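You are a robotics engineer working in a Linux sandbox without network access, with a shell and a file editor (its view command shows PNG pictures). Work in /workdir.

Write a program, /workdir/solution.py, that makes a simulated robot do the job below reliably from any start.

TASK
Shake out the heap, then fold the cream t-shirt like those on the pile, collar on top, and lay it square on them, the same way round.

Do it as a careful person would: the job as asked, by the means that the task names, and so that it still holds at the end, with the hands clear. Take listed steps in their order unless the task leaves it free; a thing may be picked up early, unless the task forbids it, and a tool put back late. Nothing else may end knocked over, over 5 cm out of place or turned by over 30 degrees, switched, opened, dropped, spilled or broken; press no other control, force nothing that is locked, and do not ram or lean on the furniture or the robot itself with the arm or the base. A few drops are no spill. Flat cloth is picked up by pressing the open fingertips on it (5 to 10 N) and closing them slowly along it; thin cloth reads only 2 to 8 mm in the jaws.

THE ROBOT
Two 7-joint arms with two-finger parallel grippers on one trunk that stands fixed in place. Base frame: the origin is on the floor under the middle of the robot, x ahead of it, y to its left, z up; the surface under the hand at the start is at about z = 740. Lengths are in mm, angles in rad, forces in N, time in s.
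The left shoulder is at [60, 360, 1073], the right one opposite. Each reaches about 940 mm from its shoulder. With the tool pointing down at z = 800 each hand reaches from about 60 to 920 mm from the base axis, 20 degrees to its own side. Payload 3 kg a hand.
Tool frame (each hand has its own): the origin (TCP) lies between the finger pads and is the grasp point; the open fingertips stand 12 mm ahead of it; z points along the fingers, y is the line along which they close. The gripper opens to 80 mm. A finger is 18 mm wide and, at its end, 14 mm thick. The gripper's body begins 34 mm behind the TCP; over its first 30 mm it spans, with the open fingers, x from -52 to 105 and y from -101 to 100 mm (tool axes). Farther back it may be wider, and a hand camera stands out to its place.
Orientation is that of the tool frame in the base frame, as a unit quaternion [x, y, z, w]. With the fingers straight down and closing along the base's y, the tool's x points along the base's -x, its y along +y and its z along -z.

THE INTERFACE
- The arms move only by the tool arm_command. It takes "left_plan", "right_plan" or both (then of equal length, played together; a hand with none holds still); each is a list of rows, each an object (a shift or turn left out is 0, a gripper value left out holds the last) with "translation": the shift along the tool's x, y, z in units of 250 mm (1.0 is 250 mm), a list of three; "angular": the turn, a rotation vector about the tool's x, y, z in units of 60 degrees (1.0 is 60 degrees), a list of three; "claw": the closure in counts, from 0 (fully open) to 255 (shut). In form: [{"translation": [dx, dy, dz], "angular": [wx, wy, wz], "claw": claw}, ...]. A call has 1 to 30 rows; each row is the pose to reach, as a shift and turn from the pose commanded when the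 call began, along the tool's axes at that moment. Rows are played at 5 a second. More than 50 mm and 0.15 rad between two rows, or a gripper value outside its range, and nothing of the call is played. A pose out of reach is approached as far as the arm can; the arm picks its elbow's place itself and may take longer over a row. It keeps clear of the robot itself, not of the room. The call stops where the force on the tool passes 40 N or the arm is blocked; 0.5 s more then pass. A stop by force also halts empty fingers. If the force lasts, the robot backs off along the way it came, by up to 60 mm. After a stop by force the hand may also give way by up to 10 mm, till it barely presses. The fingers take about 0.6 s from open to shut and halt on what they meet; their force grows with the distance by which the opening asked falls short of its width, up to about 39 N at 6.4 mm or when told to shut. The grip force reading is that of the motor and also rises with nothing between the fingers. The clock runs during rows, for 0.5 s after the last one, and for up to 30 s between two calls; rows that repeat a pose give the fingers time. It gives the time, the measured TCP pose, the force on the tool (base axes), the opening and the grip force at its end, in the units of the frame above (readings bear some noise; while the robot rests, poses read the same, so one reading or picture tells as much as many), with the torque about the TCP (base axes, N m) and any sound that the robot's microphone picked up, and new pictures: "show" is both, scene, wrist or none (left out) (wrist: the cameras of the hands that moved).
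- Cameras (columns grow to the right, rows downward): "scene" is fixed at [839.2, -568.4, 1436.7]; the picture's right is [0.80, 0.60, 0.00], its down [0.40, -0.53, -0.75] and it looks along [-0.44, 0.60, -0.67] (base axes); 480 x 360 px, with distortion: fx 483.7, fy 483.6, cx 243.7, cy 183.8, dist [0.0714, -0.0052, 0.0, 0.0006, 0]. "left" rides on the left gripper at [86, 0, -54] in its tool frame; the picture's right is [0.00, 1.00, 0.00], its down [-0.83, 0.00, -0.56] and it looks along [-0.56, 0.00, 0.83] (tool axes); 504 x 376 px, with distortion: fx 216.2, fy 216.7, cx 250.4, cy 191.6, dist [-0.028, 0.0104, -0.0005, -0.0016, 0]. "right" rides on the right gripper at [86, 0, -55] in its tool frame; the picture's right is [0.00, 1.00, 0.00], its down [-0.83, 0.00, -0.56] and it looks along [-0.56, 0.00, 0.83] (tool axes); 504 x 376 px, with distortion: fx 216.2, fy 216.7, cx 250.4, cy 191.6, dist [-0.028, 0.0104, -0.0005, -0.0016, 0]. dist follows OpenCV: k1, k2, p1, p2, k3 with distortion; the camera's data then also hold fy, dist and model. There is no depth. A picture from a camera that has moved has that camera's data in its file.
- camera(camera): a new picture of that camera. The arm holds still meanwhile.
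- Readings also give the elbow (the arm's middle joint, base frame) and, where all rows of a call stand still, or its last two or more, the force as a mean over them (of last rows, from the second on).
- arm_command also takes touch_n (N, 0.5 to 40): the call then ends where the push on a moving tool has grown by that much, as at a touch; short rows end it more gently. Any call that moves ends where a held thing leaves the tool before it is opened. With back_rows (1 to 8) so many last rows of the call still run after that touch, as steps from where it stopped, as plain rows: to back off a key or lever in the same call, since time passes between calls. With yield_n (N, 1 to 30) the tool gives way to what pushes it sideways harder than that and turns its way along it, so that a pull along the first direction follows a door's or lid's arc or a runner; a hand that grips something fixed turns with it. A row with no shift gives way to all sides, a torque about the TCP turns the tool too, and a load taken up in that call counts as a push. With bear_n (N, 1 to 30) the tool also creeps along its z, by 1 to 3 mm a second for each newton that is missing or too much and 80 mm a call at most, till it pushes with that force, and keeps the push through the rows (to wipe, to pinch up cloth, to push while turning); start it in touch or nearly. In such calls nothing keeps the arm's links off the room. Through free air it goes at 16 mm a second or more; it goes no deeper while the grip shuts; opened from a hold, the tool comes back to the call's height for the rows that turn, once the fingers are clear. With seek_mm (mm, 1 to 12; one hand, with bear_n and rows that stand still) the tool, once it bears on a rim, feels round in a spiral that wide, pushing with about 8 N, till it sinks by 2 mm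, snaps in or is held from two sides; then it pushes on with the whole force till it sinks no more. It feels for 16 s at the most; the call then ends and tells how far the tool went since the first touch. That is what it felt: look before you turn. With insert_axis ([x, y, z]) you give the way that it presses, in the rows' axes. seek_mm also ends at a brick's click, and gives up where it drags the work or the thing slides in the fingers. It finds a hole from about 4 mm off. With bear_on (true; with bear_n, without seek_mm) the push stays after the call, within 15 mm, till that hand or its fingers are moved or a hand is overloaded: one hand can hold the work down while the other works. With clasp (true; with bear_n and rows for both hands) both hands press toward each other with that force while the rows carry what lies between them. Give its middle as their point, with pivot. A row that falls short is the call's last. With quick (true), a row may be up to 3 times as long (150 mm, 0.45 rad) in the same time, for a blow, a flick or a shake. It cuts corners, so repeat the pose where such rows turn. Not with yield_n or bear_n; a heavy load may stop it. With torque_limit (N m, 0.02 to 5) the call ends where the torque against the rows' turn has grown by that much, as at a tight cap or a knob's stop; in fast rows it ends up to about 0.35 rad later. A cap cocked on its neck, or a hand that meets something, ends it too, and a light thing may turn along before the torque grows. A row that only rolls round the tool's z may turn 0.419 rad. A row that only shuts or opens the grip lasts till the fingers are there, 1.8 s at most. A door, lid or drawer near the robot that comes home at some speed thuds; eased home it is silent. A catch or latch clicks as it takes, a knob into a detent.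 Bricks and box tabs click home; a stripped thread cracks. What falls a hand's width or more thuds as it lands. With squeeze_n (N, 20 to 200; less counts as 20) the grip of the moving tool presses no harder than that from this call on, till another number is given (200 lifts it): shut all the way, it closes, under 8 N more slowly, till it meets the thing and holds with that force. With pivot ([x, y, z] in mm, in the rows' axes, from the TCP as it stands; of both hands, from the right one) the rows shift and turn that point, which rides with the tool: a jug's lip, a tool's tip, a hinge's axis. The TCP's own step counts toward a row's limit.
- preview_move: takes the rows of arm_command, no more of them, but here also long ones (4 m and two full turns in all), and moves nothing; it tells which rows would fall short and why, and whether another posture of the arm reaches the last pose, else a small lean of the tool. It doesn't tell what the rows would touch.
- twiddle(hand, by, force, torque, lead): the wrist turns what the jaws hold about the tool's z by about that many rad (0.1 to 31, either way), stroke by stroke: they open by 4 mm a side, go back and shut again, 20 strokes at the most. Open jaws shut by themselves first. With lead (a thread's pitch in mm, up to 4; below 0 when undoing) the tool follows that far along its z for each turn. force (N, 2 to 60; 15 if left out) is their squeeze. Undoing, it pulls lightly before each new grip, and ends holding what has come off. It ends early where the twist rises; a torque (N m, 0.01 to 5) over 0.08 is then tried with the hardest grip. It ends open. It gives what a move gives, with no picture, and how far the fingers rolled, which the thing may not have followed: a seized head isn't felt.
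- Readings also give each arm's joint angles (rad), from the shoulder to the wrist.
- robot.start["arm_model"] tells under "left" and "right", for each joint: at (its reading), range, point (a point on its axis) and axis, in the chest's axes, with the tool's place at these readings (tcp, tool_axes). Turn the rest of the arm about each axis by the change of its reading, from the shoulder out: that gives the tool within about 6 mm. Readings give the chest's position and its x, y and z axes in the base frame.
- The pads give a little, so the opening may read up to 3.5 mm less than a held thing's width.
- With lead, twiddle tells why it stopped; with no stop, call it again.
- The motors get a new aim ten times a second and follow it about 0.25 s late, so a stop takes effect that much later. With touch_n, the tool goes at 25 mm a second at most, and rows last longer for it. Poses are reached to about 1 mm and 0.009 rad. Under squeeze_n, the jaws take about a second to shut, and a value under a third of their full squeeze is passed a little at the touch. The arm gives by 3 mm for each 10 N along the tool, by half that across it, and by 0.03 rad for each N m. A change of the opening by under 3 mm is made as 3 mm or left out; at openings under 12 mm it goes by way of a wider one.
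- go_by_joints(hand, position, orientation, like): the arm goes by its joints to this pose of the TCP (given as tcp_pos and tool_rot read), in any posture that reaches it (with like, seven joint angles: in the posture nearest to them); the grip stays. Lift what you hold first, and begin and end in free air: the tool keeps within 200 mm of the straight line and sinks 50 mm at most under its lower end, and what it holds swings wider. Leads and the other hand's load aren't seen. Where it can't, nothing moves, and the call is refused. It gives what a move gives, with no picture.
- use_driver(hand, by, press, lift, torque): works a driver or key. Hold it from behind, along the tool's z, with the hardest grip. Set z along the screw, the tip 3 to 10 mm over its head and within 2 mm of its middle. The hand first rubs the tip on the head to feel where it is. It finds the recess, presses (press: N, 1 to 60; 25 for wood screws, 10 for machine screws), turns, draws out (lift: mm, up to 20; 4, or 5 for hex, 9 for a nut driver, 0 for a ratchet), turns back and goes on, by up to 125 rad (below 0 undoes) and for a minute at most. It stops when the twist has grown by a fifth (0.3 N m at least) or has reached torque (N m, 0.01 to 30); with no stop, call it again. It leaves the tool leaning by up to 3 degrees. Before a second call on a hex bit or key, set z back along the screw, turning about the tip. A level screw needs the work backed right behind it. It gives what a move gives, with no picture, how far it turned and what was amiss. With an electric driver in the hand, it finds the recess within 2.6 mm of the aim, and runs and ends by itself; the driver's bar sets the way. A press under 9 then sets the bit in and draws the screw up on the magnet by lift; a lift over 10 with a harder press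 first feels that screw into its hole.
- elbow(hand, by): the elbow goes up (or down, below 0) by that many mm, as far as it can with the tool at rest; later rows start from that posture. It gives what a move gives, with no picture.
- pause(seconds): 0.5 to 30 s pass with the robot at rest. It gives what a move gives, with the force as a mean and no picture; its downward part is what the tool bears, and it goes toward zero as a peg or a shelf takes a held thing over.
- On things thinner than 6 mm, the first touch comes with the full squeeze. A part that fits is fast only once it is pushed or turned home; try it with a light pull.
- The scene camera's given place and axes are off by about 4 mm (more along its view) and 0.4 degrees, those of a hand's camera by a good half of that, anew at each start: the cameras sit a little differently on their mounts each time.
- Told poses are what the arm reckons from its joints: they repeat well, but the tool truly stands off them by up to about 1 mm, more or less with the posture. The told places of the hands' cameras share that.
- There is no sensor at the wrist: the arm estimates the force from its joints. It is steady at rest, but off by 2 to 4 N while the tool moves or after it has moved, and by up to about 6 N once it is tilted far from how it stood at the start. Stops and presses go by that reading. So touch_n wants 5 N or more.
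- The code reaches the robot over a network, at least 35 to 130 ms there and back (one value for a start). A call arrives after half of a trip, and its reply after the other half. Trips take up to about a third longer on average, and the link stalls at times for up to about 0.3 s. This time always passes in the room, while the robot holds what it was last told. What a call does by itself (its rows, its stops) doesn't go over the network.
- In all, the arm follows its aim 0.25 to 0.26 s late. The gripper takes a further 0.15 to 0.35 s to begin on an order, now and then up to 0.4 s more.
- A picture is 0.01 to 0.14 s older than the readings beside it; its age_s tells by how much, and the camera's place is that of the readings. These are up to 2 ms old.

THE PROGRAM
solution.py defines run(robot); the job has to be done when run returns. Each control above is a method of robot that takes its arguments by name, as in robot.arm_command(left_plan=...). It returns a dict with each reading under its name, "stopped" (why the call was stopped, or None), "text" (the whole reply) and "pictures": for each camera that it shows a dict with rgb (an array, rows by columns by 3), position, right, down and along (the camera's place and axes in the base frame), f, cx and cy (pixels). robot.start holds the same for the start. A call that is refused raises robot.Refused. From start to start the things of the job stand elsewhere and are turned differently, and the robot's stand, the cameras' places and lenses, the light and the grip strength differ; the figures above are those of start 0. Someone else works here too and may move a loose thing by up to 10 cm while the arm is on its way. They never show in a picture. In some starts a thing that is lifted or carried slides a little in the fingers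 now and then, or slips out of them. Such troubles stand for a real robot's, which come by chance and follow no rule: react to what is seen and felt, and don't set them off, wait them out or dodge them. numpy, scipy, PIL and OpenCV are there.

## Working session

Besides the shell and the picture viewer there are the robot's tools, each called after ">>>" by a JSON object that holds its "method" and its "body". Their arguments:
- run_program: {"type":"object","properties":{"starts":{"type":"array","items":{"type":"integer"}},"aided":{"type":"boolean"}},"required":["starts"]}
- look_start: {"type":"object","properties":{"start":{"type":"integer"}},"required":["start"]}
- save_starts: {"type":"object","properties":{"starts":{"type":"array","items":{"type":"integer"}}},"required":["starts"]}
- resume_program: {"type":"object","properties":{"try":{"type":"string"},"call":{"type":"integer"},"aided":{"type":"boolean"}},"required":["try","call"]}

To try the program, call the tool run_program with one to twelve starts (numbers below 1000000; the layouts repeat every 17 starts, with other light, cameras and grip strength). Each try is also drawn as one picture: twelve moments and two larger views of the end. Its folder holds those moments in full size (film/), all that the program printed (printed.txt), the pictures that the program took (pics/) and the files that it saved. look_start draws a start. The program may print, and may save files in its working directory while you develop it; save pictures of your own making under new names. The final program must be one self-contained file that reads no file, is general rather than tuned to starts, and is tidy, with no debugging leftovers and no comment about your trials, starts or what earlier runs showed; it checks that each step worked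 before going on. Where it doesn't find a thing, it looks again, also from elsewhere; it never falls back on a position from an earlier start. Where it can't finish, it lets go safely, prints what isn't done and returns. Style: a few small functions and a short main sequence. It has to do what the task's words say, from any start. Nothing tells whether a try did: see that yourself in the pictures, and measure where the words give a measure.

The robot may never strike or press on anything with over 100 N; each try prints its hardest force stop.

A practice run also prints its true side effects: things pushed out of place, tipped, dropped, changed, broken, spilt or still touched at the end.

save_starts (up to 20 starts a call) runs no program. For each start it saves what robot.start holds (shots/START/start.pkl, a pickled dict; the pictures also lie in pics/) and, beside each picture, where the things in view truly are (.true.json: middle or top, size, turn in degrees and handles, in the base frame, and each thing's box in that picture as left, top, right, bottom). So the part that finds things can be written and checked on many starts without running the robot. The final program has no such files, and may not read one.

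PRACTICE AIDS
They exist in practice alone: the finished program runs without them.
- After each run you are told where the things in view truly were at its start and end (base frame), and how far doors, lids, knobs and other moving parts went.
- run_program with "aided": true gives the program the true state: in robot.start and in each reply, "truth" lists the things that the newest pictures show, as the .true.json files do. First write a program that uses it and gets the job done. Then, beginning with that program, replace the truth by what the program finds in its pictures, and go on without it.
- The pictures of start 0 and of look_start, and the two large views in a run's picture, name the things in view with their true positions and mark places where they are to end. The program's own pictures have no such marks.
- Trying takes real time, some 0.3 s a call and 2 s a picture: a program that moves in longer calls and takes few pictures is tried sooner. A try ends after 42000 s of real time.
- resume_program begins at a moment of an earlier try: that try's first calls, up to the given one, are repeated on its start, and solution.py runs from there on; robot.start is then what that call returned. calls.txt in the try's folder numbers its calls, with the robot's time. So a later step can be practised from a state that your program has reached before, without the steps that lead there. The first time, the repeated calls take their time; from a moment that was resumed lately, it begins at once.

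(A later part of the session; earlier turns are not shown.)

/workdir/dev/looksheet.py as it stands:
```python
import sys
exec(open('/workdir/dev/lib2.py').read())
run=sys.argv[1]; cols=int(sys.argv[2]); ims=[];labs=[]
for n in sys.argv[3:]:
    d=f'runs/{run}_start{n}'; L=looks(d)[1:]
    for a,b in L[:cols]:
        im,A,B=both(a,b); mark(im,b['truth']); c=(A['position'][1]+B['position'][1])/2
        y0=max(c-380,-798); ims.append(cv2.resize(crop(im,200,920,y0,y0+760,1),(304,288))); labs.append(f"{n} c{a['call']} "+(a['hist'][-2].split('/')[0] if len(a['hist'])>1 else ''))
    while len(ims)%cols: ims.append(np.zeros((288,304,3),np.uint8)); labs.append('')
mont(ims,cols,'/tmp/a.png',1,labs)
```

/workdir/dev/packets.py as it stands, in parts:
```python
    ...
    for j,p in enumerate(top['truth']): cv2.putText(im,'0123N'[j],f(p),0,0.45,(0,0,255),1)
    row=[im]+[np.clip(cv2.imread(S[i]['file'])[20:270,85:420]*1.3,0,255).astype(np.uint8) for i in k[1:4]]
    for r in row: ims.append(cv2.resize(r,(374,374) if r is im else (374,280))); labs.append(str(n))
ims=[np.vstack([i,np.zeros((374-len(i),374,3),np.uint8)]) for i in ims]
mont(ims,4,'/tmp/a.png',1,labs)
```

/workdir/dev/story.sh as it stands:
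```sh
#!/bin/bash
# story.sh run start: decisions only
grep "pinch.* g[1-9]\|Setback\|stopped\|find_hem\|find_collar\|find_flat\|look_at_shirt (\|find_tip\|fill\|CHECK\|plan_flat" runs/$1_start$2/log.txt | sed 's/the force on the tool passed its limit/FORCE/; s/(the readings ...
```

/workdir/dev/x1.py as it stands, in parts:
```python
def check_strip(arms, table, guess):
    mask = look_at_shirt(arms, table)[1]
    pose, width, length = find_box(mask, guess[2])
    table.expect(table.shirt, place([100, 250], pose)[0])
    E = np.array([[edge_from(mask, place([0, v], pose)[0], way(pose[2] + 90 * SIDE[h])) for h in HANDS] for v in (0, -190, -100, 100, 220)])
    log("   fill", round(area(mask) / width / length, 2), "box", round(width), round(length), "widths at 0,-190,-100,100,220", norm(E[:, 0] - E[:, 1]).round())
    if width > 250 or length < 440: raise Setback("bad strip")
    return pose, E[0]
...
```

```bash
cd /workdir; sed -i 's/spread|fold_sides/spread_|fold_sides/' dev/story.sh; for s in 238 240 241 243 245 246 247 248 250 251 252 253; do echo "== $s (layout $((s%17)))"; bash dev/story.sh 027 $s | sed 's/ | hem/ h/; s/ | col/ c/; s/ | flat/ f/; s/\.[0-9],/,/g; s/\.[0-9]\]/]/g; s/widths at 0,-190,-100,100,220//' | cut -c1-190 | grep -v '^$'; done 2>&1
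```

```text
== 238 (layout 0)
LOOK a26 h 21.4 f 24.0 c 12.9 | tip [632,-271],106.5 |12 [25] T l [630,-270,758] w5.8 g7 f1  | tip [568,-95],118.9 |20 [46] T r [566,-92,755] w12.2 g1 f2 
LOOK a139 h 2.8 f 7.0 c 4.3
32 [70] spread_by_hem/pinch l [432,-26,754] w3.4 g8 f10 r [444,-335,754] w3.2 g7 f16  | plan [826,-89,0]
LOOK a168 h 1.6 f 2.0 c 5.4
44 [106] fold_sides/pinch l [358,-6,755] w4.1 g12 f8 r [788,-2,756] w4.1 g22 f8 
LOOK a85 |   fill 0.92 box 188 493  [184. 174. 182. 178. 173.]
LOOK a85 |   fill 0.92 box 188 493  [185. 176. 185. 177. 173.]
66 [158] lay_on_pile/pinch l [667,-52,756] w7.0 g10 f9 r [597,-178,756] w4.1 g31 f8 
71 [172] lay_on_pile/pinch l [667,-52,757] w6.8 g24 f10 r [598,-178,755] w7.1 g8 f10 
== 240 (layout 2)
LOOK a28 h 21.3 f 24.0 c 12.4 | tip [681,132],124.9 |12 [20] T l [679,136,754] w4.3 g27 f1  | tip [590,85],131.1 |20 [41] T r [588,88,755] w4.3 g27 f6 
LOOK a86 h 10.7 f 24.0 c 5.4 | tip [498,216],-11.7 |33 [68] T l [503,216,755] w5.8 g21 f2  | tip [504,55],86.7 |41 [89] T r [504,60,756] w6.5 g12 f2  |43 [96] taut
LOOK a112 h 10.1 f 7.6 c 5.1 | tip [687,-38],117.6 |55 [123] T l [687,-35,756] w4.3 g27 f4  | tip [551,62],62.5 |64 [146] T r [554,66,757] w6.5 g11 f4 
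LOOK a87 h 13.9 f 7.9 c 7.1 | tip [598,385],-29.4 |78 [175] T l [602,382,754] w4.3 g9 f3  | tip [586,27],71.0 |86 [194] T r [589,32,756] w5.8 g9 f3 
LOOK a112 h 3.0 f 24.0 c 5.9 | tip [679,-31],104.1 |100 [224] T l [679,-28,755] w5.0 g26 f1  | tip [594,116],114.1 |109 [243] T r [592,120,755] w5.0 g3 f1 
LOOK a120 h 3.6 f 12.0 c 6.3
121 [268] spread_by_hem/pinch l [548,459,754] w4.0 g10 f9 r [426,181,754] w3.2 g6 f6  | plan [814,154,5]
LOOK a161 h 2.2 f 0.8 c 4.8
131 [292] fold_sides/pinch l [780,47,756] w42.8 g1 f2 r [360,20,756] w42.5 g0 f2 
132 [295] fold_sides/pinch l [780,46,755] w3.6 g26 f9 r [361,20,755] w4.0 g27 f8 
LOOK a87 |   fill 0.93 box 194 489  [185. 188. 181. 185. 192.]
145 [330] lay_on_pile/pinch l [560,236,757] w6.5 g10 f6 r [642,118,757] w6.5 g15 f8 
== 241 (layout 3)
LOOK a27 h 21.4 f 24.0 c 13.0 | tip [610,-389],101.0 |12 [19] T r [609,-386,755] w4.9 g11 f1 
LOOK a42 h 14.6 f 24.0 c 9.8 | tip [559,-6],-92.4 |22 [38] T l [560,-11,755] w4.1 g37 f2  | tip [561,-152],110.5 |30 [58] T r [560,-149,756] w5.9 g10 f5 
LOOK a66 h 15.2 f 24.0 c 7.3 | tip [580,-264],6.8 |43 [87] T l [577,-262,757] w3.8 g14 f2  | tip [589,-150],117.0 |51 [106] T r [588,-146,757] w7.9 g13 f13 
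LOOK a91 h 9.4 f 24.0 c 6.1 | tip [788,-464],125.1 |64 [134] T r [786,-461,755] w4.7 g37 f1 
LOOK a70 h 11.6 f 24.0 c 6.0 | tip [563,15],-48.1 |74 [156] T l [566,13,756] w4.1 g37 f2  | tip [558,-119],102.7 |82 [176] T r [559,-115,756] w8.1 g28 f5  |84 [183] taut
LOOK a62 h 14.2 f 24.0 c 8.0 | tip [598,-344],11.6 |96 [206] T r [602,-344,755] w4.1 g15 f3 
LOOK a53 h 16.9 f 24.0 c 7.7 | tip [570,-43],-87.3 |106 [228] T l [572,-48,756] w5.8 g5 f1  | tip [510,-133],51.2 |114 [248] T r [513,-130,755] w5.8 g19 f4 
LOOK a93 h 9.8 f 24.0 c 5.4 | tip [487,-200],-22.7 |128 [277] T l [491,-202,755] w4.5 g10 f1  | tip [576,-171],153.1 |136 [298] T r [573,-170,755] w6.5 g5 f1 
LOOK a123 h 7.3 f 10.6 c 4.2 | tip [417,-363],39.9 | tip [739,13],-125.6 | tip [417,-363],39.9 |149 [332] T l [416,-360,756] w2.3 g37 f2 
== 243 (layout 5)
LOOK a27 h 21.4 f 24.0 c 12.3 | tip [661,-251],116.0 |12 [26] T l [658,-249,758] w4.7 g21 f2  | tip [592,-21],126.3 |20 [48] T r [592,-19,756] w8.6 g4 f7  |22 [54] taut
LOOK a128 h 3.5 f 9.9 c 4.8
32 [73] spread_by_hem/pinch l [420,-60,755] w2.6 g6 f10 r [492,-345,755] w3.9 g9 f8  | plan [826,24,15]
LOOK a160 h 3.5 f 1.3 c 5.5
44 [110] fold_sides/pinch l [761,100,755] w3.6 g24 f8 r [358,-17,756] w3.1 g6 f8 
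LOOK a86 |   fill 0.89 box 199 490  [190. 191. 191. 176. 159.]
LOOK a86 |   fill 0.88 box 199 494  [191. 190. 192. 177. 160.]
65 [162] lay_on_pile/pinch l [547,79,755] w4.4 g8 f8 r [576,-68,757] w6.2 g11 f8 
70 [174] lay_on_pile/pinch l [547,79,755] w3.9 g24 f9 r [576,-68,757] w7.0 g21 f8 
75 [187] lay_on_pile/pinch l [547,79,755] w6.0 g5 f10 r [576,-68,756] w8.3 g9 f11 
!! Setback: a move ended early: out of reach |83 [211] take_off/pinch r [545,-288,803] w15.1 g0 f3 stopped in row 6 (right hand): the held thing left the tool; the commanded pose is now the 
!! Setback: a move ended early: stopped in row 6 (right hand): the held thing left the tool; the commanded pose is now the measured one |89 [222] take_off/pinch r [545,-288,803] w8.1 g24 f8 
LOOK a23 h 9.5 f 10.4 c 6.6 | tip [897,-322],-78.4 |123 [308] T r [896,-325,763] w8.6 g9 f16 
LOOK a32 h 20.1 f 24.0 c 11.5 | tip [548,1],-57.3 |132 [326] T l [549,0,761] w51.2 g1 f16  |133 [329] T l [551,-4,761] w13.0 g16 f27 
== 245 (layout 7)
LOOK a27 h 21.3 f 24.0 c 12.4 | tip [590,166],96.1 |12 [21] T l [590,170,755] w3.8 g40 f4  | tip [568,137],109.3 |20 [41] T r [568,141,755] w4.2 g7 f3 
LOOK a140 h 3.0 f 9.7 c 4.3
33 [69] spread_by_hem/pinch l [443,528,754] w2.7 g12 f13 r [336,232,755] w2.3 g6 f6  | plan [794,149,-15]
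LOOK a166 h 1.5 f 1.4 c 5.6
45 [97] fold_sides/pinch l [326,185,755] w3.4 g40 f7 r [745,84,758] w2.3 g40 f9 
LOOK a84 |   fill 0.91 box 184 505  [170. 170. 166. 176. 184.]
57 [130] lay_on_pile/pinch l [522,190,757] w4.6 g41 f8 r [482,68,758] w6.1 g18 f8 
62 [144] lay_on_pile/pinch l [522,190,757] w6.8 g14 f9 r [482,68,758] w6.1 g40 f9  |72 [166] check_stack r [318,-237,898] w78.7 g0 f1 stopped in row 8 (right hand): the arm was blocked; the 
== 246 (layout 8)
LOOK a26 h 21.3 f 24.0 c 12.4 | tip [645,-381],104.7 |12 [19] T r [645,-377,755] w4.8 g12 f3 
LOOK a39 h 18.4 f 24.0 c 9.3 | tip [533,-39],-86.8 |22 [37] T l [533,-44,755] w3.6 g21 f1  | tip [605,-179],130.8 |30 [56] T r [603,-176,755] w5.4 g3 f6 
LOOK a148 h 2.8 f 6.2 c 4.8
42 [81] spread_by_hem/pinch l [419,-139,754] w2.1 g21 f6 r [451,-432,754] w3.9 g7 f15  | plan [834,-218,-5]
LOOK a157 h 5.2 f 1.8 c 5.5
53 [107] spread_by_shoulders/pinch l [771,-95,756] w4.5 g8 f9 r [747,-364,755] w4.5 g4 f9  | plan [834,-218,-5]
LOOK a154 h 2.9 f 1.8 c 6.3
63 [134] fold_sides/pinch l [389,-75,755] w41.4 g1 f2 r [806,-132,755] w43.2 g0 f3 
64 [137] fold_sides/pinch l [390,-75,755] w3.6 g21 f8 r [807,-131,755] w3.9 g21 f7 
LOOK a82 |   fill 0.93 box 180 492  [175. 174. 176. 173. 168.]
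LOOK a82 |   fill 0.93 box 181 491  [176. 173. 180. 175. 167.]
86 [190] lay_on_pile/pinch l [669,-107,757] w7.8 g10 f9 r [619,-232,757] w6.6 g8 f8  |   CHECK FAILED the shirt does not lie square on the pile
== 247 (layout 9)
LOOK a27 h 21.4 f 24.0 c 12.4 | tip [547,27],105.1 |12 [20] T l [546,30,756] w4.2 g27 f4  | tip [597,66],141.4 |20 [40] T r [595,70,756] w5.7 g9 f7  |22 [46] taut
LOOK a122 h 4.3 f 11.0 c 4.7
32 [64] spread_by_hem/pinch l [462,187,755] w4.2 g8 f7 r [474,-97,755] w3.7 g9 f7  | plan [796,9,-15]
LOOK a160 h 1.4 f 2.1 c 4.1
44 [94] fold_sides/pinch l [315,52,755] w3.7 g18 f9 r [720,-59,755] w3.5 g18 f8 
LOOK a88 |   fill 0.93 box 193 493  [185. 189. 184. 185. 184.]
56 [125] lay_on_pile/pinch l [535,90,756] w6.6 g11 f7 r [496,-49,756] w6.6 g11 f7 
!! Setback: a move ended early: out of reach
LOOK a31 h 17.2 f 24.0 c 9.1 | tip [561,108],-85.5 |72 [156] T l [562,105,755] w8.1 g4 f2 
!! Setback: no cloth is in view
LOOK a35 h 18.9 f 24.0 c 9.4 | tip [568,120],-93.6 |92 [195] T l [568,116,755] w6.6 g12 f3 
!! Setback: no cloth is in view
LOOK a35 h 18.8 f 24.0 c 10.1 | tip [559,110],-83.6 |111 [233] T l [560,106,754] w9.5 g3 f4 
!! Setback: no cloth is in view
LOOK a37 h 19.1 f 24.0 c 10.1 | tip [558,113],-84.8 |130 [270] T l [559,110,755] w7.3 g3 f4 
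!! Setback: no cloth is in view
LOOK a34 h 19.5 f 24.0 c 9.7 | tip [561,108],-92.6 |149 [308] T l [562,104,755] w7.3 g13 f2 
!! Setback: no cloth is in view
== 248 (layout 10)
LOOK a27 h 21.5 f 24.0 c 12.4 | tip [601,232],112.4 |12 [22] T l [599,236,755] w4.2 g33 f2  | tip [640,190],98.7 |20 [47] T r [639,188,759] w5.3 g23 f5 
LOOK a105 h 8.3 f 24.0 c 2.0 | tip [820,529],-114.4 | tip [528,138],39.9 |33 [80] T l [819,525,755] w4.5 g5 f1 r [531,140,755] w22.1 g0 f2 
LOOK a133 h 2.1 f 10.2 c 5.0
45 [104] spread_by_hem/pinch l [456,464,754] w3.4 g11 f7 r [429,156,754] w3.7 g12 f9  | plan [776,299,10]
LOOK a165 h 1.1 f 3.0 c 5.1
56 [133] fold_sides/pinch l [749,219,755] w3.4 g33 f8 r [333,133,755] w3.2 g34 f6 
LOOK a86 |   fill 0.94 box 189 486  [185. 189. 186. 183. 179.]
69 [169] lay_on_pile/pinch l [509,320,757] w7.0 g16 f8 r [601,208,757] w6.1 g11 f8 
== 250 (layout 12)
LOOK a26 h 21.4 f 24.0 c 12.9 | tip [626,-237],102.6 |12 [21] T l [623,-235,757] w4.6 g34 f2  | tip [585,21],124.7 |20 [42] T r [584,25,756] w11.6 g1 f5 
LOOK a133 h 3.8 f 6.7 c 4.4
32 [66] spread_by_hem/pinch l [419,34,755] w2.6 g10 f8 r [450,-254,755] w3.3 g9 f8  | plan [780,71,20]
LOOK a161 h 3.6 f 1.9 c 5.3
44 [102] fold_sides/pinch l [711,139,755] w4.6 g11 f9 r [317,-13,755] w3.6 g34 f8 
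LOOK a89 |   fill 0.92 box 197 493  [194. 186. 195. 186. 182.]
LOOK a89 |   fill 0.92 box 197 493  [193. 186. 195. 187. 183.]
65 [151] lay_on_pile/pinch l [498,114,756] w6.3 g14 f8 r [536,-34,757] w6.9 g11 f7 
== 251 (layout 13)
LOOK a27 h 21.4 f 24.0 c 12.9 | tip [601,39],111.1 |12 [19] T l [599,44,755] w3.9 g41 f2  | tip [479,116],51.7 |22 [45] taut
LOOK a91 h 10.0 f 24.0 c 6.4 | tip [498,153],-33.3 |33 [66] T l [502,151,755] w4.8 g14 f1  | tip [469,80],73.2 |41 [87] T r [473,85,757] w10.8 g3 f8 
LOOK a87 h 12.9 f 10.4 c 5.1 | tip [723,-124],125.7 |56 [122] T l [719,-122,757] w4.1 g8 f2  | tip [552,103],104.8 |65 [144] T r [550,108,755] w4.6 g17 f2 
LOOK a76 h 13.8 f 24.0 c 2.7 | tip [516,117],15.9 | tip [818,347],-144.7 | tip [516,117],15.9 |79 [175] T l [520,118,755] w4.5 g11 f2  | tip [518,22],95.9 |87 [195] T r [518,26,756] w4.3 g41
LOOK a92 h 10.8 f 24.0 c 2.7 | tip [495,-31],33.6 | tip [782,344],-129.2 | tip [494,-29],30.3 |101 [227] T l [498,-28,756] w5.3 g10 f4  | tip [574,70],100.9 |110 [250] T r [574,75,755] w5.5 
LOOK a101 h 9.1 f 24.0 c 3.5 | tip [471,-10],38.5 | tip [788,329],-136.2 | tip [471,-10],38.5 | tip [556,60],79.4 |133 [301] T r [557,64,755] w5.9 g14 f3 
LOOK a105 h 7.4 f 24.0 c 3.5 | tip [796,354],-130.9 | tip [436,45],21.6 |146 [328] T l [794,352,754] w3.4 g41 f1 r [441,47,755] w4.1 g15 f2 
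== 252 (layout 14)
LOOK a27 h 21.5 f 24.0 c 12.3 | tip [614,16],120.1 |12 [20] T l [613,20,754] w4.0 g38 f2  | tip [601,57],123.5 |20 [41] T r [599,61,755] w21.1 g1 f1 
LOOK a135 h 3.0 f 7.5 c 4.7
32 [64] spread_by_hem/pinch l [429,213,754] w2.7 g38 f12 r [409,-81,754] w3.4 g12 f10  | plan [778,-5,-20]
LOOK a160 h 2.2 f 1.9 c 5.4
44 [99] fold_sides/pinch l [307,76,755] w4.0 g13 f7 r [710,-64,754] w4.0 g13 f7 
LOOK a87 |   fill 0.95 box 184 497  [181. 181. 180. 179. 182.]
56 [131] lay_on_pile/pinch l [520,44,757] w4.8 g38 f9 r [497,-94,756] w6.3 g16 f8 
61 [145] lay_on_pile/pinch l [522,43,756] w8.0 g10 f10 r [497,-94,756] w8.2 g8 f9 
!! Setback: a move ended early: out of reach
LOOK a42 h 17.4 f 24.0 c 10.0 | tip [543,88],-94.8 |78 [178] T l [543,85,756] w8.9 g23 f6 
!! Setback: no cloth is in view
LOOK a35 h 19.5 f 24.0 c 9.9 | tip [559,73],-89.4 |98 [218] T l [559,69,755] w7.4 g32 f3 
!! Setback: no cloth is in view
LOOK a37 h 18.5 f 24.0 c 10.5 | tip [563,76],-95.1 |117 [255] T l [564,73,755] w7.2 g18 f2 
!! Setback: no cloth is in view
LOOK a40 h 18.6 f 24.0 c 9.7 | tip [561,79],-97.4 |137 [294] T l [561,75,755] w6.5 g23 f2 
!! Setback: no cloth is in view
LOOK a34 h 19.2 f 24.0 c 9.8 | tip [559,67],-87.8 |156 [332] T l [559,63,754] w6.8 g23 f3 
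== 253 (layout 15)
LOOK a28 h 21.4 f 24.0 c 12.3 | tip [613,148],106.4 |12 [21] T l [612,153,755] w4.0 g37 f1  | tip [560,95],96.6 |20 [42] T r [559,99,755] w5.3 g7 f3 
LOOK a137 h 2.6 f 9.4 c 5.4
33 [68] spread_by_hem/pinch l [466,464,755] w2.2 g5 f3 r [383,166,755] w2.5 g12 f10  | plan [794,138,-15]
LOOK a165 h 1.3 f 2.0 c 4.4
44 [103] fold_sides/pinch l [315,170,755] w4.0 g12 f7 r [729,51,756] w3.7 g12 f7 
LOOK a84 |   fill 0.9 box 186 504  [176. 184. 179. 175. 156.]
56 [136] lay_on_pile/pinch l [516,168,758] w6.8 g14 f7 r [486,36,757] w6.5 g12 f7 
```

```bash
cd /workdir && sed -i 's/for i in k\[1:4\]\]/for i in k[1:3]]/; s/\[20:270,85:420\]/[60:310,85:420]/; s/mont(ims,4,/mont(ims,6,/' dev/packets.py && python3 dev/packets.py 027 238 245 246 248 250 253; grep -h "check_stack\|outline" -A3 runs/027_start*/log.txt | grep "find_box\|CHECK"
```

```text
   * find_box ([491.2, -408.4, 26.6], 212.9, 241.5)
   * find_box ([477.4, -124.0, -25.7], 200.9, 257.0)
   * find_box ([559.2, -466.5, 31.6], 239.5, 242.1)
   CHECK FAILED the shirt does not lie square on the pile
   * find_box ([597.8, -59.2, 19.9], 226.1, 241.9)
   * find_box ([510.7, -397.3, 19.4], 236.2, 238.3)
   * find_box ([547.4, -158.9, -16.2], 214.5, 243.6)
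```

View /tmp/a.png

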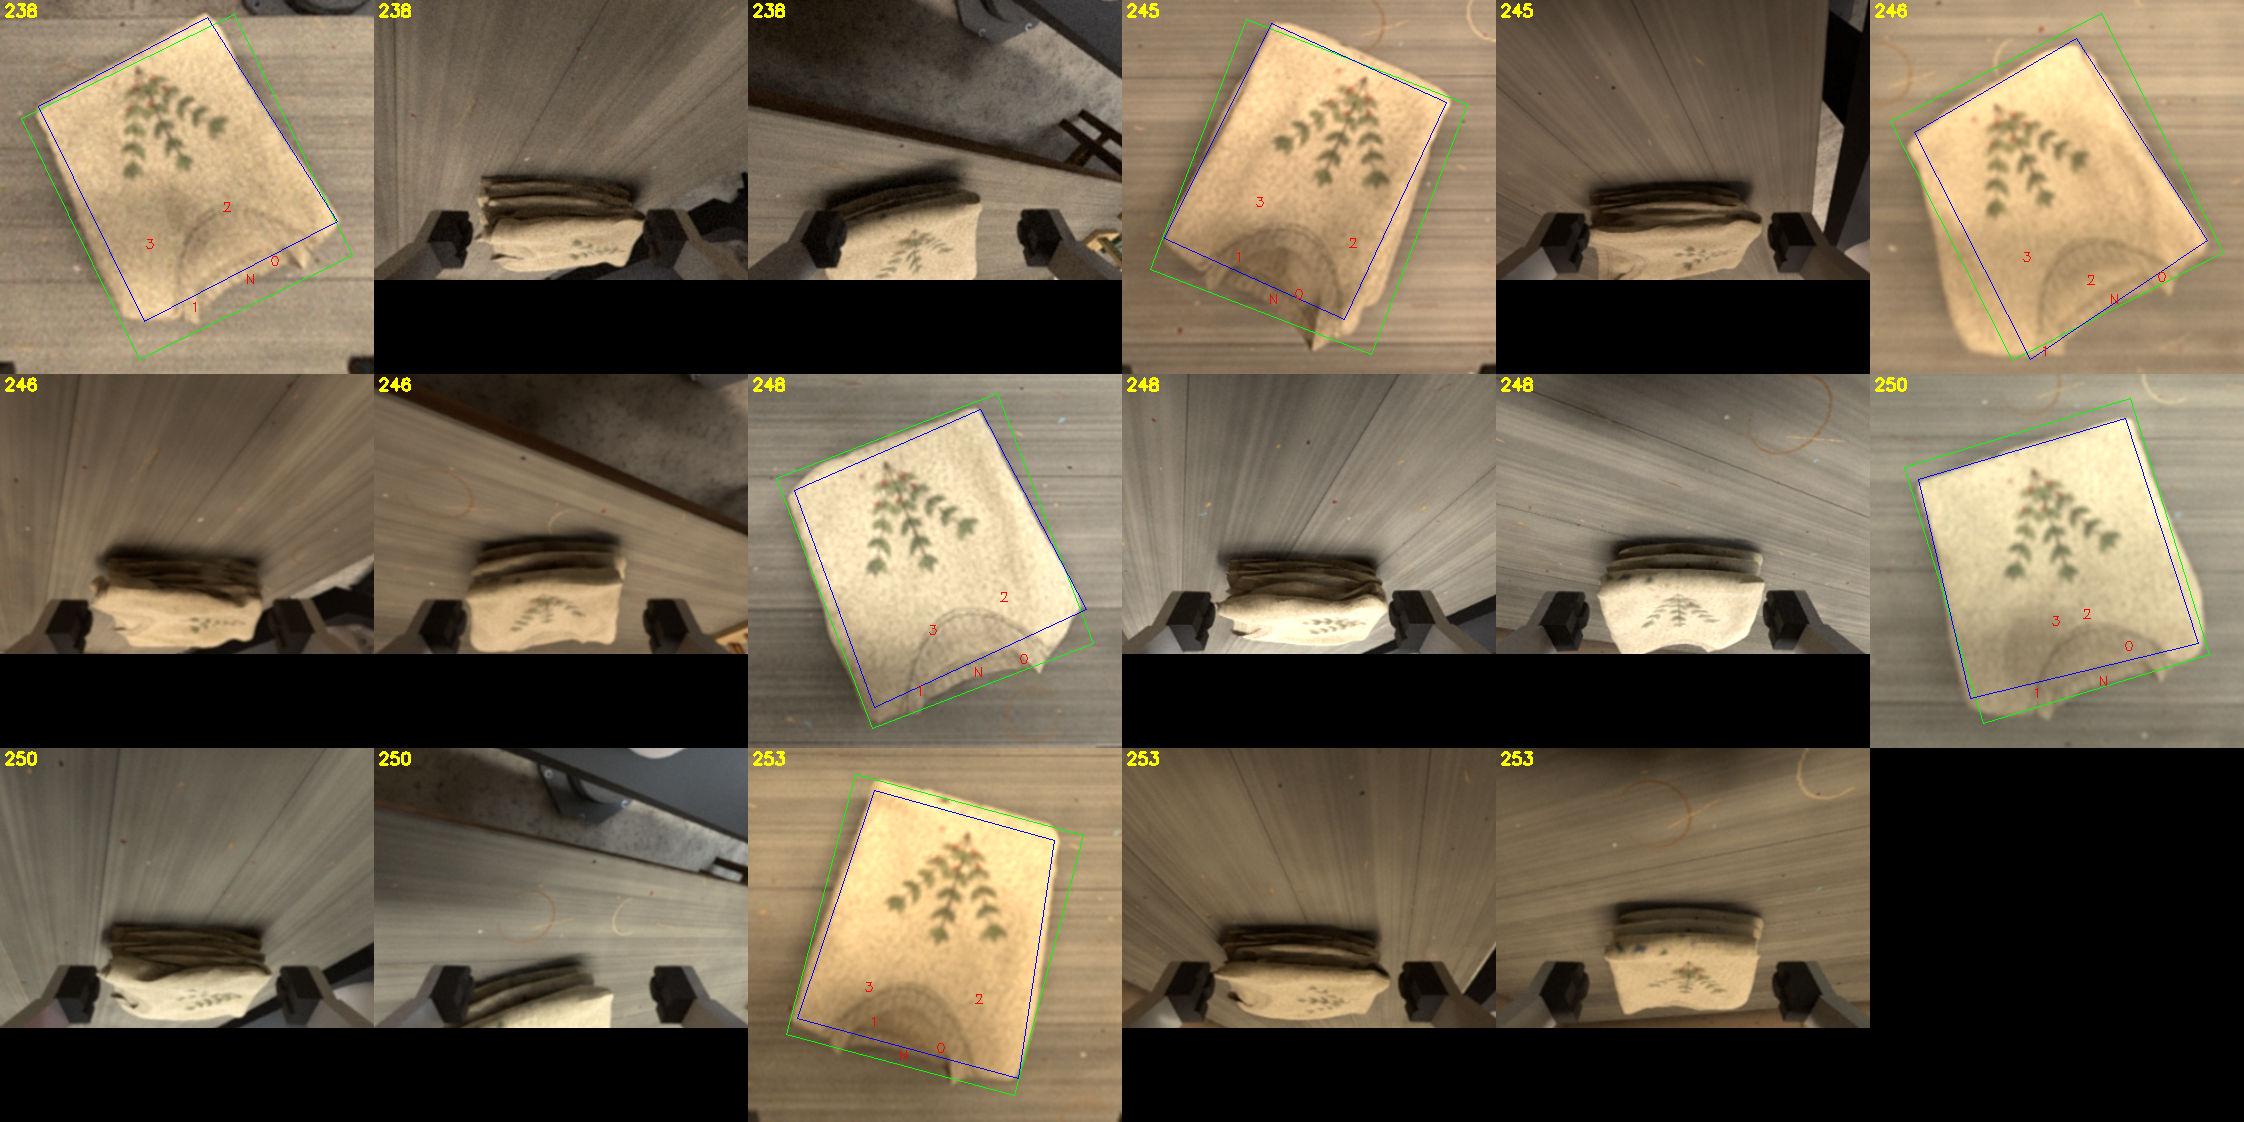

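```bash
cd /workdir && for s in 247 252 243; do echo "== $s"; grep -v "pic left\|find_collar\|find_flat\|find_hem" runs/027_start$s/log.txt | sed 's/, /,/g' | grep -B7 -A16 -m1 "out of reach" | cut -c1-200; done; cat runs/027_start247/calls.txt | sed -n 54,60p | cut -c1-400
```

```text
== 247
53 pic right [[293,89,742],[287,48,744],[660,43,752],[618,-68,741],[739,-48,742],769.0] ([498.0,-287.0,771.0],19.0) ([507.0,-275.0,750.0],17.0)
   * find_box ([494.0,-290.0,18.4],206.2,223.9)
54 [116] lay_on_pile/pinch l [533,89,768] w51.7 g0 f3 r [496,-49,769] w51.7 g0 f1 
55 [118] lay_on_pile/pinch l [535,90,757] w49.7 g0 f5 r [496,-50,758] w49.5 g0 f2 
56 [125] lay_on_pile/pinch l [535,90,756] w6.6 g11 f7 r [496,-49,756] w6.6 g11 f7 
57 [130] lay_on_pile l [597,-176,1063] w6.2 g10 f1 r [644,-317,1064] w6.4 g10 f1 
58 [132] lay_on_pile l [485,-215,915] w6.2 g10 f2 r [516,-361,899] w6.4 g10 f2 
!! Setback: a move ended early: out of reach
59 [133] let_go/release r [516,-361,900] w32.3 g0 f2 
60 [134] let_go/release r [516,-361,970] w32.3 g0 f1 
61 [139] let_go/put_down l [561,110,778] w6.2 g10 f4 r [450,-546,1119] w32.3 g0 f2 
62 [141] put_down/release l [561,110,779] w32.1 g0 f3 
63 [142] put_down/release l [560,110,849] w32.1 g0 f3 
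64 [143] let_go/release l [560,110,850] w32.1 g0 f2 r [450,-546,1120] w32.3 g0 f2 
65 [144] let_go/release l [560,110,921] w32.1 g0 f4 r [451,-546,1191] w32.3 g0 f2 
66 [147] look_at_shirt l [540,150,1079] w78.1 g0 f2 r [541,-230,1079] w78.1 g0 f1 
68 pic right [[571,-44,742],[628,-131,747],[578,-43,749],[574,-28,762],[639,-65,742],802.0]
   * look_at_shirt (,<area 31968>)
   * find_tip ([561.7,108.8],-85.5)
69 [150] open_up r [449,-301,1120] w78.1 g0 f2 
70 [153] take_tips/pinch l [562,110,768] w51.3 g0 f4 
71 [154] take_tips/pinch l [562,110,755] w51.3 g0 f3 
72 [156] take_tips/pinch l [562,105,755] w8.1 g4 f2 
73 [161] open_up/shake_by_tip l [549,56,1399] w7.0 g14 f3 r [450,-300,1120] w78.1 g0 f2 
== 252
57 [132] lay_on_pile/release l [520,44,757] w31.5 g0 f7 r [497,-94,756] w31.9 g0 f7 
58 [133] lay_on_pile/release l [520,44,826] w31.7 g0 f3 r [496,-94,824] w32.1 g0 f1 
59 [135] lay_on_pile/pinch l [520,44,768] w59.9 g0 f4 r [496,-96,768] w60.2 g0 f1 
60 [136] lay_on_pile/pinch l [520,44,757] w59.9 g0 f5 r [498,-94,757] w60.2 g0 f3 
61 [145] lay_on_pile/pinch l [522,43,756] w8.0 g10 f10 r [497,-94,756] w8.2 g8 f9 
62 [149] lay_on_pile l [663,-232,1060] w7.6 g9 f4 r [688,-375,1062] w7.8 g7 f3 
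63 [153] lay_on_pile l [496,-264,873] w7.6 g9 f3 r [504,-407,858] w7.8 g7 f2 
!! Setback: a move ended early: out of reach
64 [154] let_go/release r [505,-407,858] w31.7 g0 f1 
65 [155] let_go/release r [505,-408,928] w31.7 g0 f1 
66 [160] let_go/put_down l [558,72,777] w7.6 g8 f3 r [449,-593,1120] w31.7 g0 f1 
67 [161] put_down/release l [558,72,779] w31.5 g0 f2 
68 [162] put_down/release l [558,72,848] w31.5 g0 f3 
69 [163] let_go/release l [558,72,849] w31.5 g0 f2 r [449,-593,1122] w31.7 g0 f2 
70 [164] let_go/release l [559,72,920] w31.5 g0 f2 r [449,-593,1191] w31.7 g0 f1 
71 [167] look_at_shirt l [540,112,1080] w77.5 g0 f2 r [542,-268,1081] w78.7 g0 f1 
72 [170] look_at_shirt/unwind r [542,-269,1081] w78.7 g0 f0 
74 pic right [[583,-74,742],[560,-167,747],[626,-81,741],[556,-85,757],[624,-128,750],800.0]
   * look_at_shirt (,<area 42252>)
   * find_tip ([543.1,88.9],-94.8)
75 [172] open_up r [450,-300,1120] w78.7 g0 f2 
76 [175] take_tips/pinch l [542,90,768] w51.7 g0 f1 
77 [176] take_tips/pinch l [544,88,757] w51.7 g0 f4 
78 [178] take_tips/pinch l [543,85,756] w8.9 g23 f6 
== 243
71 [175] lay_on_pile/release l [547,79,755] w31.7 g0 f6 r [576,-68,757] w31.5 g0 f7 
72 [176] lay_on_pile/release l [546,79,822] w32.0 g0 f3 r [575,-69,824] w32.0 g0 f1 
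73 [178] lay_on_pile/pinch l [546,80,767] w69.9 g0 f3 r [576,-67,768] w69.9 g0 f2 
74 [179] lay_on_pile/pinch l [546,80,756] w69.9 g0 f3 r [575,-69,757] w69.9 g0 f5 
75 [187] lay_on_pile/pinch l [547,79,755] w6.0 g5 f10 r [576,-68,756] w8.3 g9 f11 
76 [192] lay_on_pile l [722,-166,1062] w5.2 g2 f3 r [797,-302,1061] w7.8 g8 f3 
77 [195] lay_on_pile l [541,-270,840] w5.2 g3 f2 r [616,-406,837] w7.8 g7 f1 
!! Setback: a move ended early: out of reach
78 [197] let_go/release l [541,-270,841] w32.2 g0 f4 r [616,-406,839] w31.7 g0 f2 
79 [199] let_go/release l [541,-270,912] w32.2 g0 f3 r [615,-406,908] w31.7 g0 f4 
80 [202] take_off l [449,300,1120] w32.2 g0 f2 
81 [205] take_off/pinch r [544,-288,838] w60.6 g0 f1 
82 [207] take_off/pinch r [544,-289,811] w59.8 g0 f2 
83 [211] take_off/pinch r [545,-288,803] w15.1 g0 f3 stopped in row 6 (right hand): the held thing left the tool; the commanded pose is now the measured one
!! Setback: a move ended early: stopped in row 6 (right hand): the held thing left the tool; the commanded pose is now the measured one
84 [212] let_go/release l [449,300,1122] w32.2 g0 f3 r [544,-288,804] w32.0 g0 f2 
85 [214] let_go/release l [449,300,1192] w32.2 g0 f2 r [545,-288,873] w32.0 g0 f1 
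86 [215] take_off l [451,300,1119] w32.2 g0 f2 
87 [217] take_off/pinch r [544,-288,839] w60.1 g0 f2 
88 [218] take_off/pinch r [545,-288,811] w60.1 g0 f1 
89 [222] take_off/pinch r [545,-288,803] w8.1 g24 f8 
90 [226] take_off/put_down l [450,376,1120] w32.2 g0 f2 r [559,46,775] w7.5 g24 f3 
91 [227] put_down/release r [559,46,775] w31.7 g0 f3 
92 [228] put_down/release r [560,45,846] w31.7 g0 f2 
54 115.9 s arm_command
55 117.6 s arm_command
56 125.4 s arm_command
57 129.6 s arm_command
58 132.0 s arm_command
59 133.0 s arm_command
60 134.4 s arm_command
```

```bash
cd /workdir && for s in 238 245 246 248 250 253 240; do echo "== $s"; grep "lay_on_pile \|lay_on_pile/rel" runs/027_start$s/log.txt | sed 's/, /,/g' | cut -c1-140; done; grep -h guard runs/027_start*/log.txt | cut -c1-100 | head -30
```

```text
== 238
67 [159] lay_on_pile/release l [667,-52,756] w31.5 g0 f7 r [597,-178,756] w32.0 g0 f6 
68 [160] lay_on_pile/release l [665,-50,823] w32.0 g0 f2 r [596,-178,824] w32.1 g0 f3 
72 [176] lay_on_pile l [589,-281,1061] w6.6 g23 f2 r [654,-415,1063] w6.6 g7 f4 
73 [180] lay_on_pile l [381,-387,816] w6.6 g23 f1 r [446,-518,816] w6.6 g7 f2 
74 [181] lay_on_pile/release l [381,-387,818] w31.6 g0 f2 r [446,-518,817] w31.6 g0 f2 
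75 [183] lay_on_pile/release l [380,-386,887] w31.6 g0 f2 r [446,-518,887] w31.6 g0 f4 
== 245
58 [131] lay_on_pile/release l [522,190,757] w31.5 g0 f4 r [481,68,757] w31.9 g0 f6 
59 [133] lay_on_pile/release l [521,191,826] w31.5 g0 f1 r [481,67,824] w31.9 g0 f1 
63 [148] lay_on_pile l [628,-113,1062] w6.8 g13 f1 r [579,-238,1062] w6.1 g40 f2 
64 [152] lay_on_pile l [412,-27,817] w6.8 g13 f2 r [361,-151,816] w6.1 g40 f1 
65 [153] lay_on_pile/release l [412,-26,818] w31.9 g0 f1 r [361,-151,817] w31.9 g0 f1 
66 [154] lay_on_pile/release l [412,-26,887] w31.9 g0 f1 r [361,-151,888] w31.9 g0 f2 
== 246
87 [195] lay_on_pile l [632,-327,1061] w7.8 g9 f1 r [696,-452,1062] w4.8 g21 f1 
88 [198] lay_on_pile l [424,-433,816] w7.8 g10 f2 r [486,-557,816] w4.8 g21 f3 
89 [200] lay_on_pile/release l [423,-433,817] w31.8 g0 f1 r [486,-556,818] w31.8 g0 f4 
90 [201] lay_on_pile/release l [423,-432,887] w31.8 g0 f1 r [486,-556,888] w31.8 g0 f2 
== 248
70 [173] lay_on_pile l [694,55,1062] w6.7 g15 f0 r [750,-83,1061] w4.5 g34 f2 
71 [176] lay_on_pile l [478,-31,818] w6.7 g15 f2 r [532,-169,818] w4.5 g33 f1 
72 [178] lay_on_pile/release l [478,-31,818] w31.7 g0 f2 r [532,-169,818] w32.5 g0 f2 
73 [179] lay_on_pile/release l [478,-31,888] w31.7 g0 f3 r [532,-170,888] w32.5 g0 f2 
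== 250
66 [156] lay_on_pile l [608,-278,1062] w5.9 g14 f0 r [657,-427,1064] w6.6 g10 f1 
67 [159] lay_on_pile l [386,-351,817] w5.9 g13 f2 r [436,-502,816] w6.6 g10 f2 
68 [161] lay_on_pile/release l [386,-351,818] w32.0 g0 f2 r [436,-501,817] w31.7 g0 f1 
69 [162] lay_on_pile/release l [387,-351,888] w32.0 g0 f2 r [436,-502,888] w31.7 g0 f1 
== 253
57 [140] lay_on_pile l [697,-130,1060] w6.2 g11 f4 r [660,-264,1063] w6.5 g11 f3 
58 [143] lay_on_pile l [468,-70,818] w6.2 g12 f5 r [431,-206,818] w6.2 g11 f2 
59 [144] lay_on_pile/release l [468,-69,818] w32.2 g0 f2 r [431,-207,819] w32.2 g0 f3 
60 [146] lay_on_pile/release l [469,-69,888] w32.2 g0 f3 r [431,-207,889] w32.2 g0 f2 
== 240
146 [334] lay_on_pile l [677,-158,1064] w4.7 g28 f2 r [644,-307,1062] w6.5 g15 f3 
   guard right [0. 0. 7.] at [473. -11. 770.] fold_sides rows 19 19
   guard right [0. 0. 7.] at [677. -22. 770.] fold_sides rows 21 21
   guard left [  0. -16.  -0.] at [468.   4. 770.] fold_sides rows 19 19
   guard right [0. 0. 7.] at [435.  57. 770.] fold_sides rows 19 19
   guard right [0. 0. 7.] at [ 703. -138.  770.] fold_sides rows 19 19
   guard right [0. 0. 7.] at [683. -25. 770.] fold_sides rows 21 21
```

```bash
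cd /workdir && ls runs/027_start247/ runs/027_start247/film | head -40; grep -rh "fall\|fell short\|keeps clear\|too near\|itself" runs/*/printed.txt runs/*/log.txt 2>/dev/null | cut -c1-330 | sort | uniq -c | sort -rn | head -20; grep -l "out of reach" runs/*/log.txt
```

```text
runs/027_start247/:
calls.txt
film
film.png
log.txt
pics
printed.txt
solution.py

runs/027_start247/film:
00_0s.png
01_25s.png
02_43s.png
03_72s.png
04_89s.png
05_109s.png
06_132s.png
07_156s.png
08_189s.png
09_237s.png
10_283s.png
11_330s.png
runs/005_start11/log.txt
runs/005_start13/log.txt
runs/005_start14/log.txt
runs/005_start15/log.txt
runs/005_start2/log.txt
runs/005_start4/log.txt
runs/005_start6/log.txt
runs/005_start9/log.txt
runs/013_start14/log.txt
runs/013_start201/log.txt
runs/013_start48/log.txt
runs/013_start65/log.txt
runs/013_start82/log.txt
runs/014_start133/log.txt
runs/014_start14/log.txt
runs/014_start82/log.txt
runs/015_start116/log.txt
runs/015_start14/log.txt
runs/015_start150/log.txt
runs/015_start99/log.txt
runs/019_start10/log.txt
runs/019_start15/log.txt
runs/019_start7/log.txt
runs/027_start243/log.txt
runs/027_start247/log.txt
runs/027_start252/log.txt
```

View /workdir/runs/027_start247/film.png

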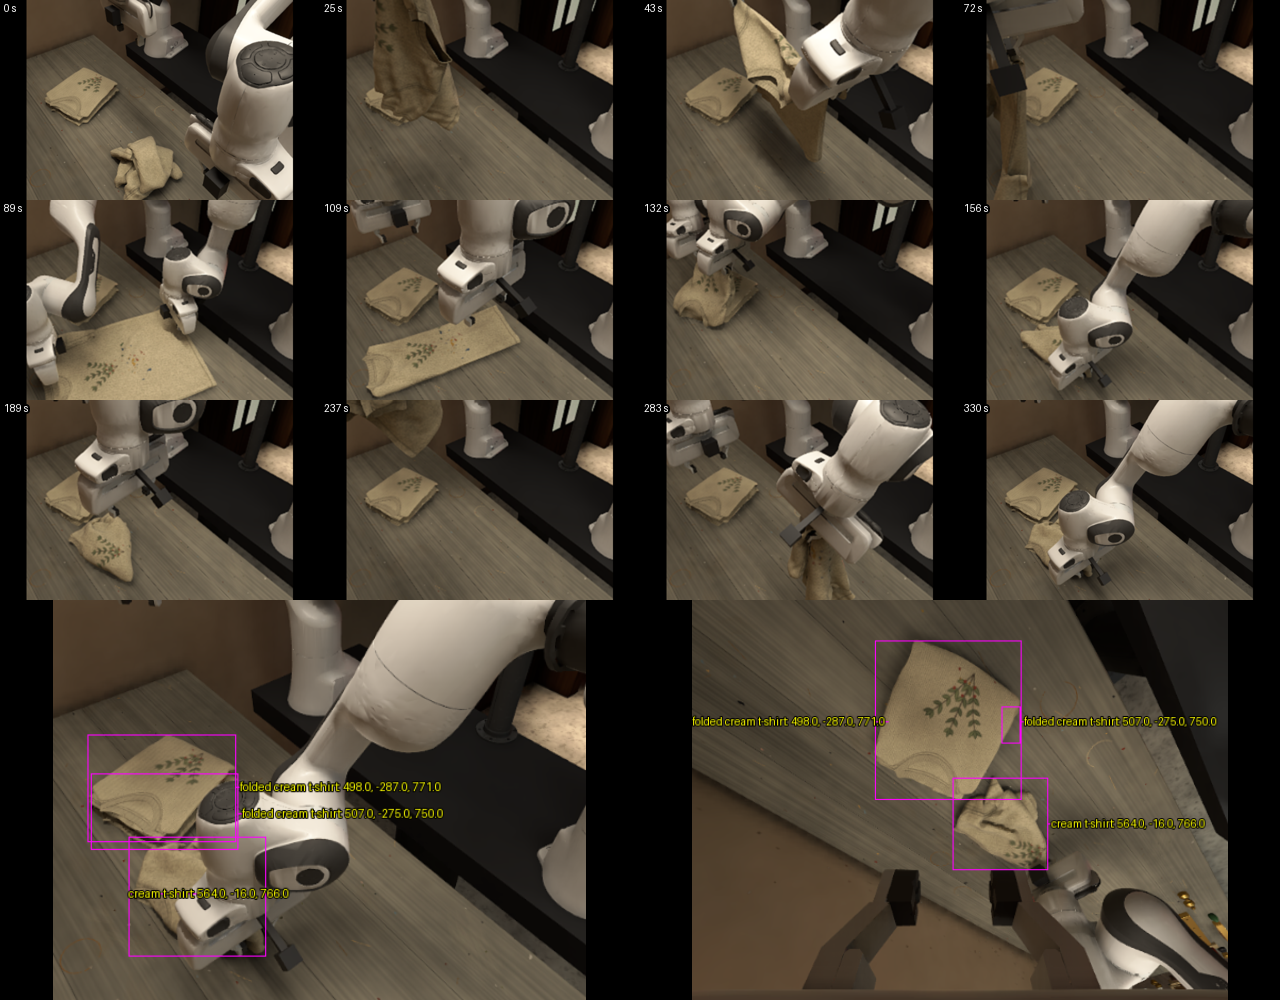

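```bash
cd /workdir && python3 dev/looksheet.py 027 7 240 241 251; grep -v "pic left\|release\|pinch l\|pinch r" runs/027_start251/log.txt | sed 's/, /,/g' | grep "survey front\|plan_stretch\|find_tip\|find_collar\|Setback\|lay_stretched l" | cut -c1-150 | sed -n 1,70p | awk '!/lay_stretched/ || /77[0-9]\]/'
```

```text
   * survey front 234.0 left 518.0 pile [ 414.8 -190.3  -16.7] shirt [571. 140.]
   * find_collar ([484.6,81.6,203.3],12.9)
   * find_tip ([601.2,39.8],111.1)
   * find_tip ([479.3,116.5],51.7)
   * plan_stretch [744.0,109.7,-10.0]
24 [51] open_up/lay_stretched l [782,321,776] w3.6 g41 f2 r [706,-98,775] w4.2 g41 f1 
   * find_collar ([556.2,-100.4,218.1],6.4)
   * find_tip ([498.7,153.4],-33.3)
   * find_tip ([469.9,80.5],73.2)
   * plan_stretch [744.0,109.7,-10.0]
45 [100] open_up/lay_stretched l [787,348,776] w3.9 g41 f3 r [702,-125,776] w7.1 g11 f2 
   * find_collar ([513.5,193.9,145.3],5.1)
   * find_tip ([723.4,-124.2],125.7)
   * find_tip ([552.0,103.8],104.8)
   * plan_stretch [744.0,109.7,-10.0]
69 [157] open_up/lay_stretched l [786,346,776] w3.2 g5 f2 r [702,-127,776] w3.9 g41 f2 
   * find_collar ([686.8,342.4,114.7],2.7)
   * find_tip ([516.5,117.3],15.9)
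   * find_tip ([818.4,347.3],-144.7)
   * find_tip ([516.5,117.3],15.9)
   * find_tip ([518.2,22.2],95.9)
   * plan_stretch [744.0,109.7,-10.0]
91 [207] open_up/lay_stretched l [786,346,776] w4.2 g10 f2 r [703,-127,776] w4.3 g42 f1 
   * find_collar ([560.1,242.3,139.0],2.7)
   * find_tip ([495.4,-31.2],33.6)
   * find_tip ([782.4,344.5],-129.2)
   * find_tip ([494.4,-29.2],30.3)
   * find_tip ([574.8,70.8],100.9)
   * plan_stretch [744.0,109.7,-10.0]
114 [263] open_up/lay_stretched l [786,346,776] w2.9 g41 f2 r [702,-126,776] w4.8 g41 f1 
   * find_collar ([553.7,261.4,134.6],3.5)
   * find_tip ([471.8,-10.8],38.5)
   * find_tip ([788.9,329.4],-136.2)
   * find_tip ([471.8,-10.8],38.5)
   * find_tip ([556.7,60.3],79.4)
   * plan_stretch [744.0,109.7,-10.0]
137 [313] open_up/lay_stretched l [785,345,776] w4.3 g41 f1 r [702,-128,776] w5.0 g41 f2 
   * find_collar ([564.2,300.0,126.0],3.5)
   * find_tip ([796.2,354.7],-130.9)
   * find_tip ([436.9,45.7],21.6)
   * plan_stretch [744.0,109.7,-10.0]
```

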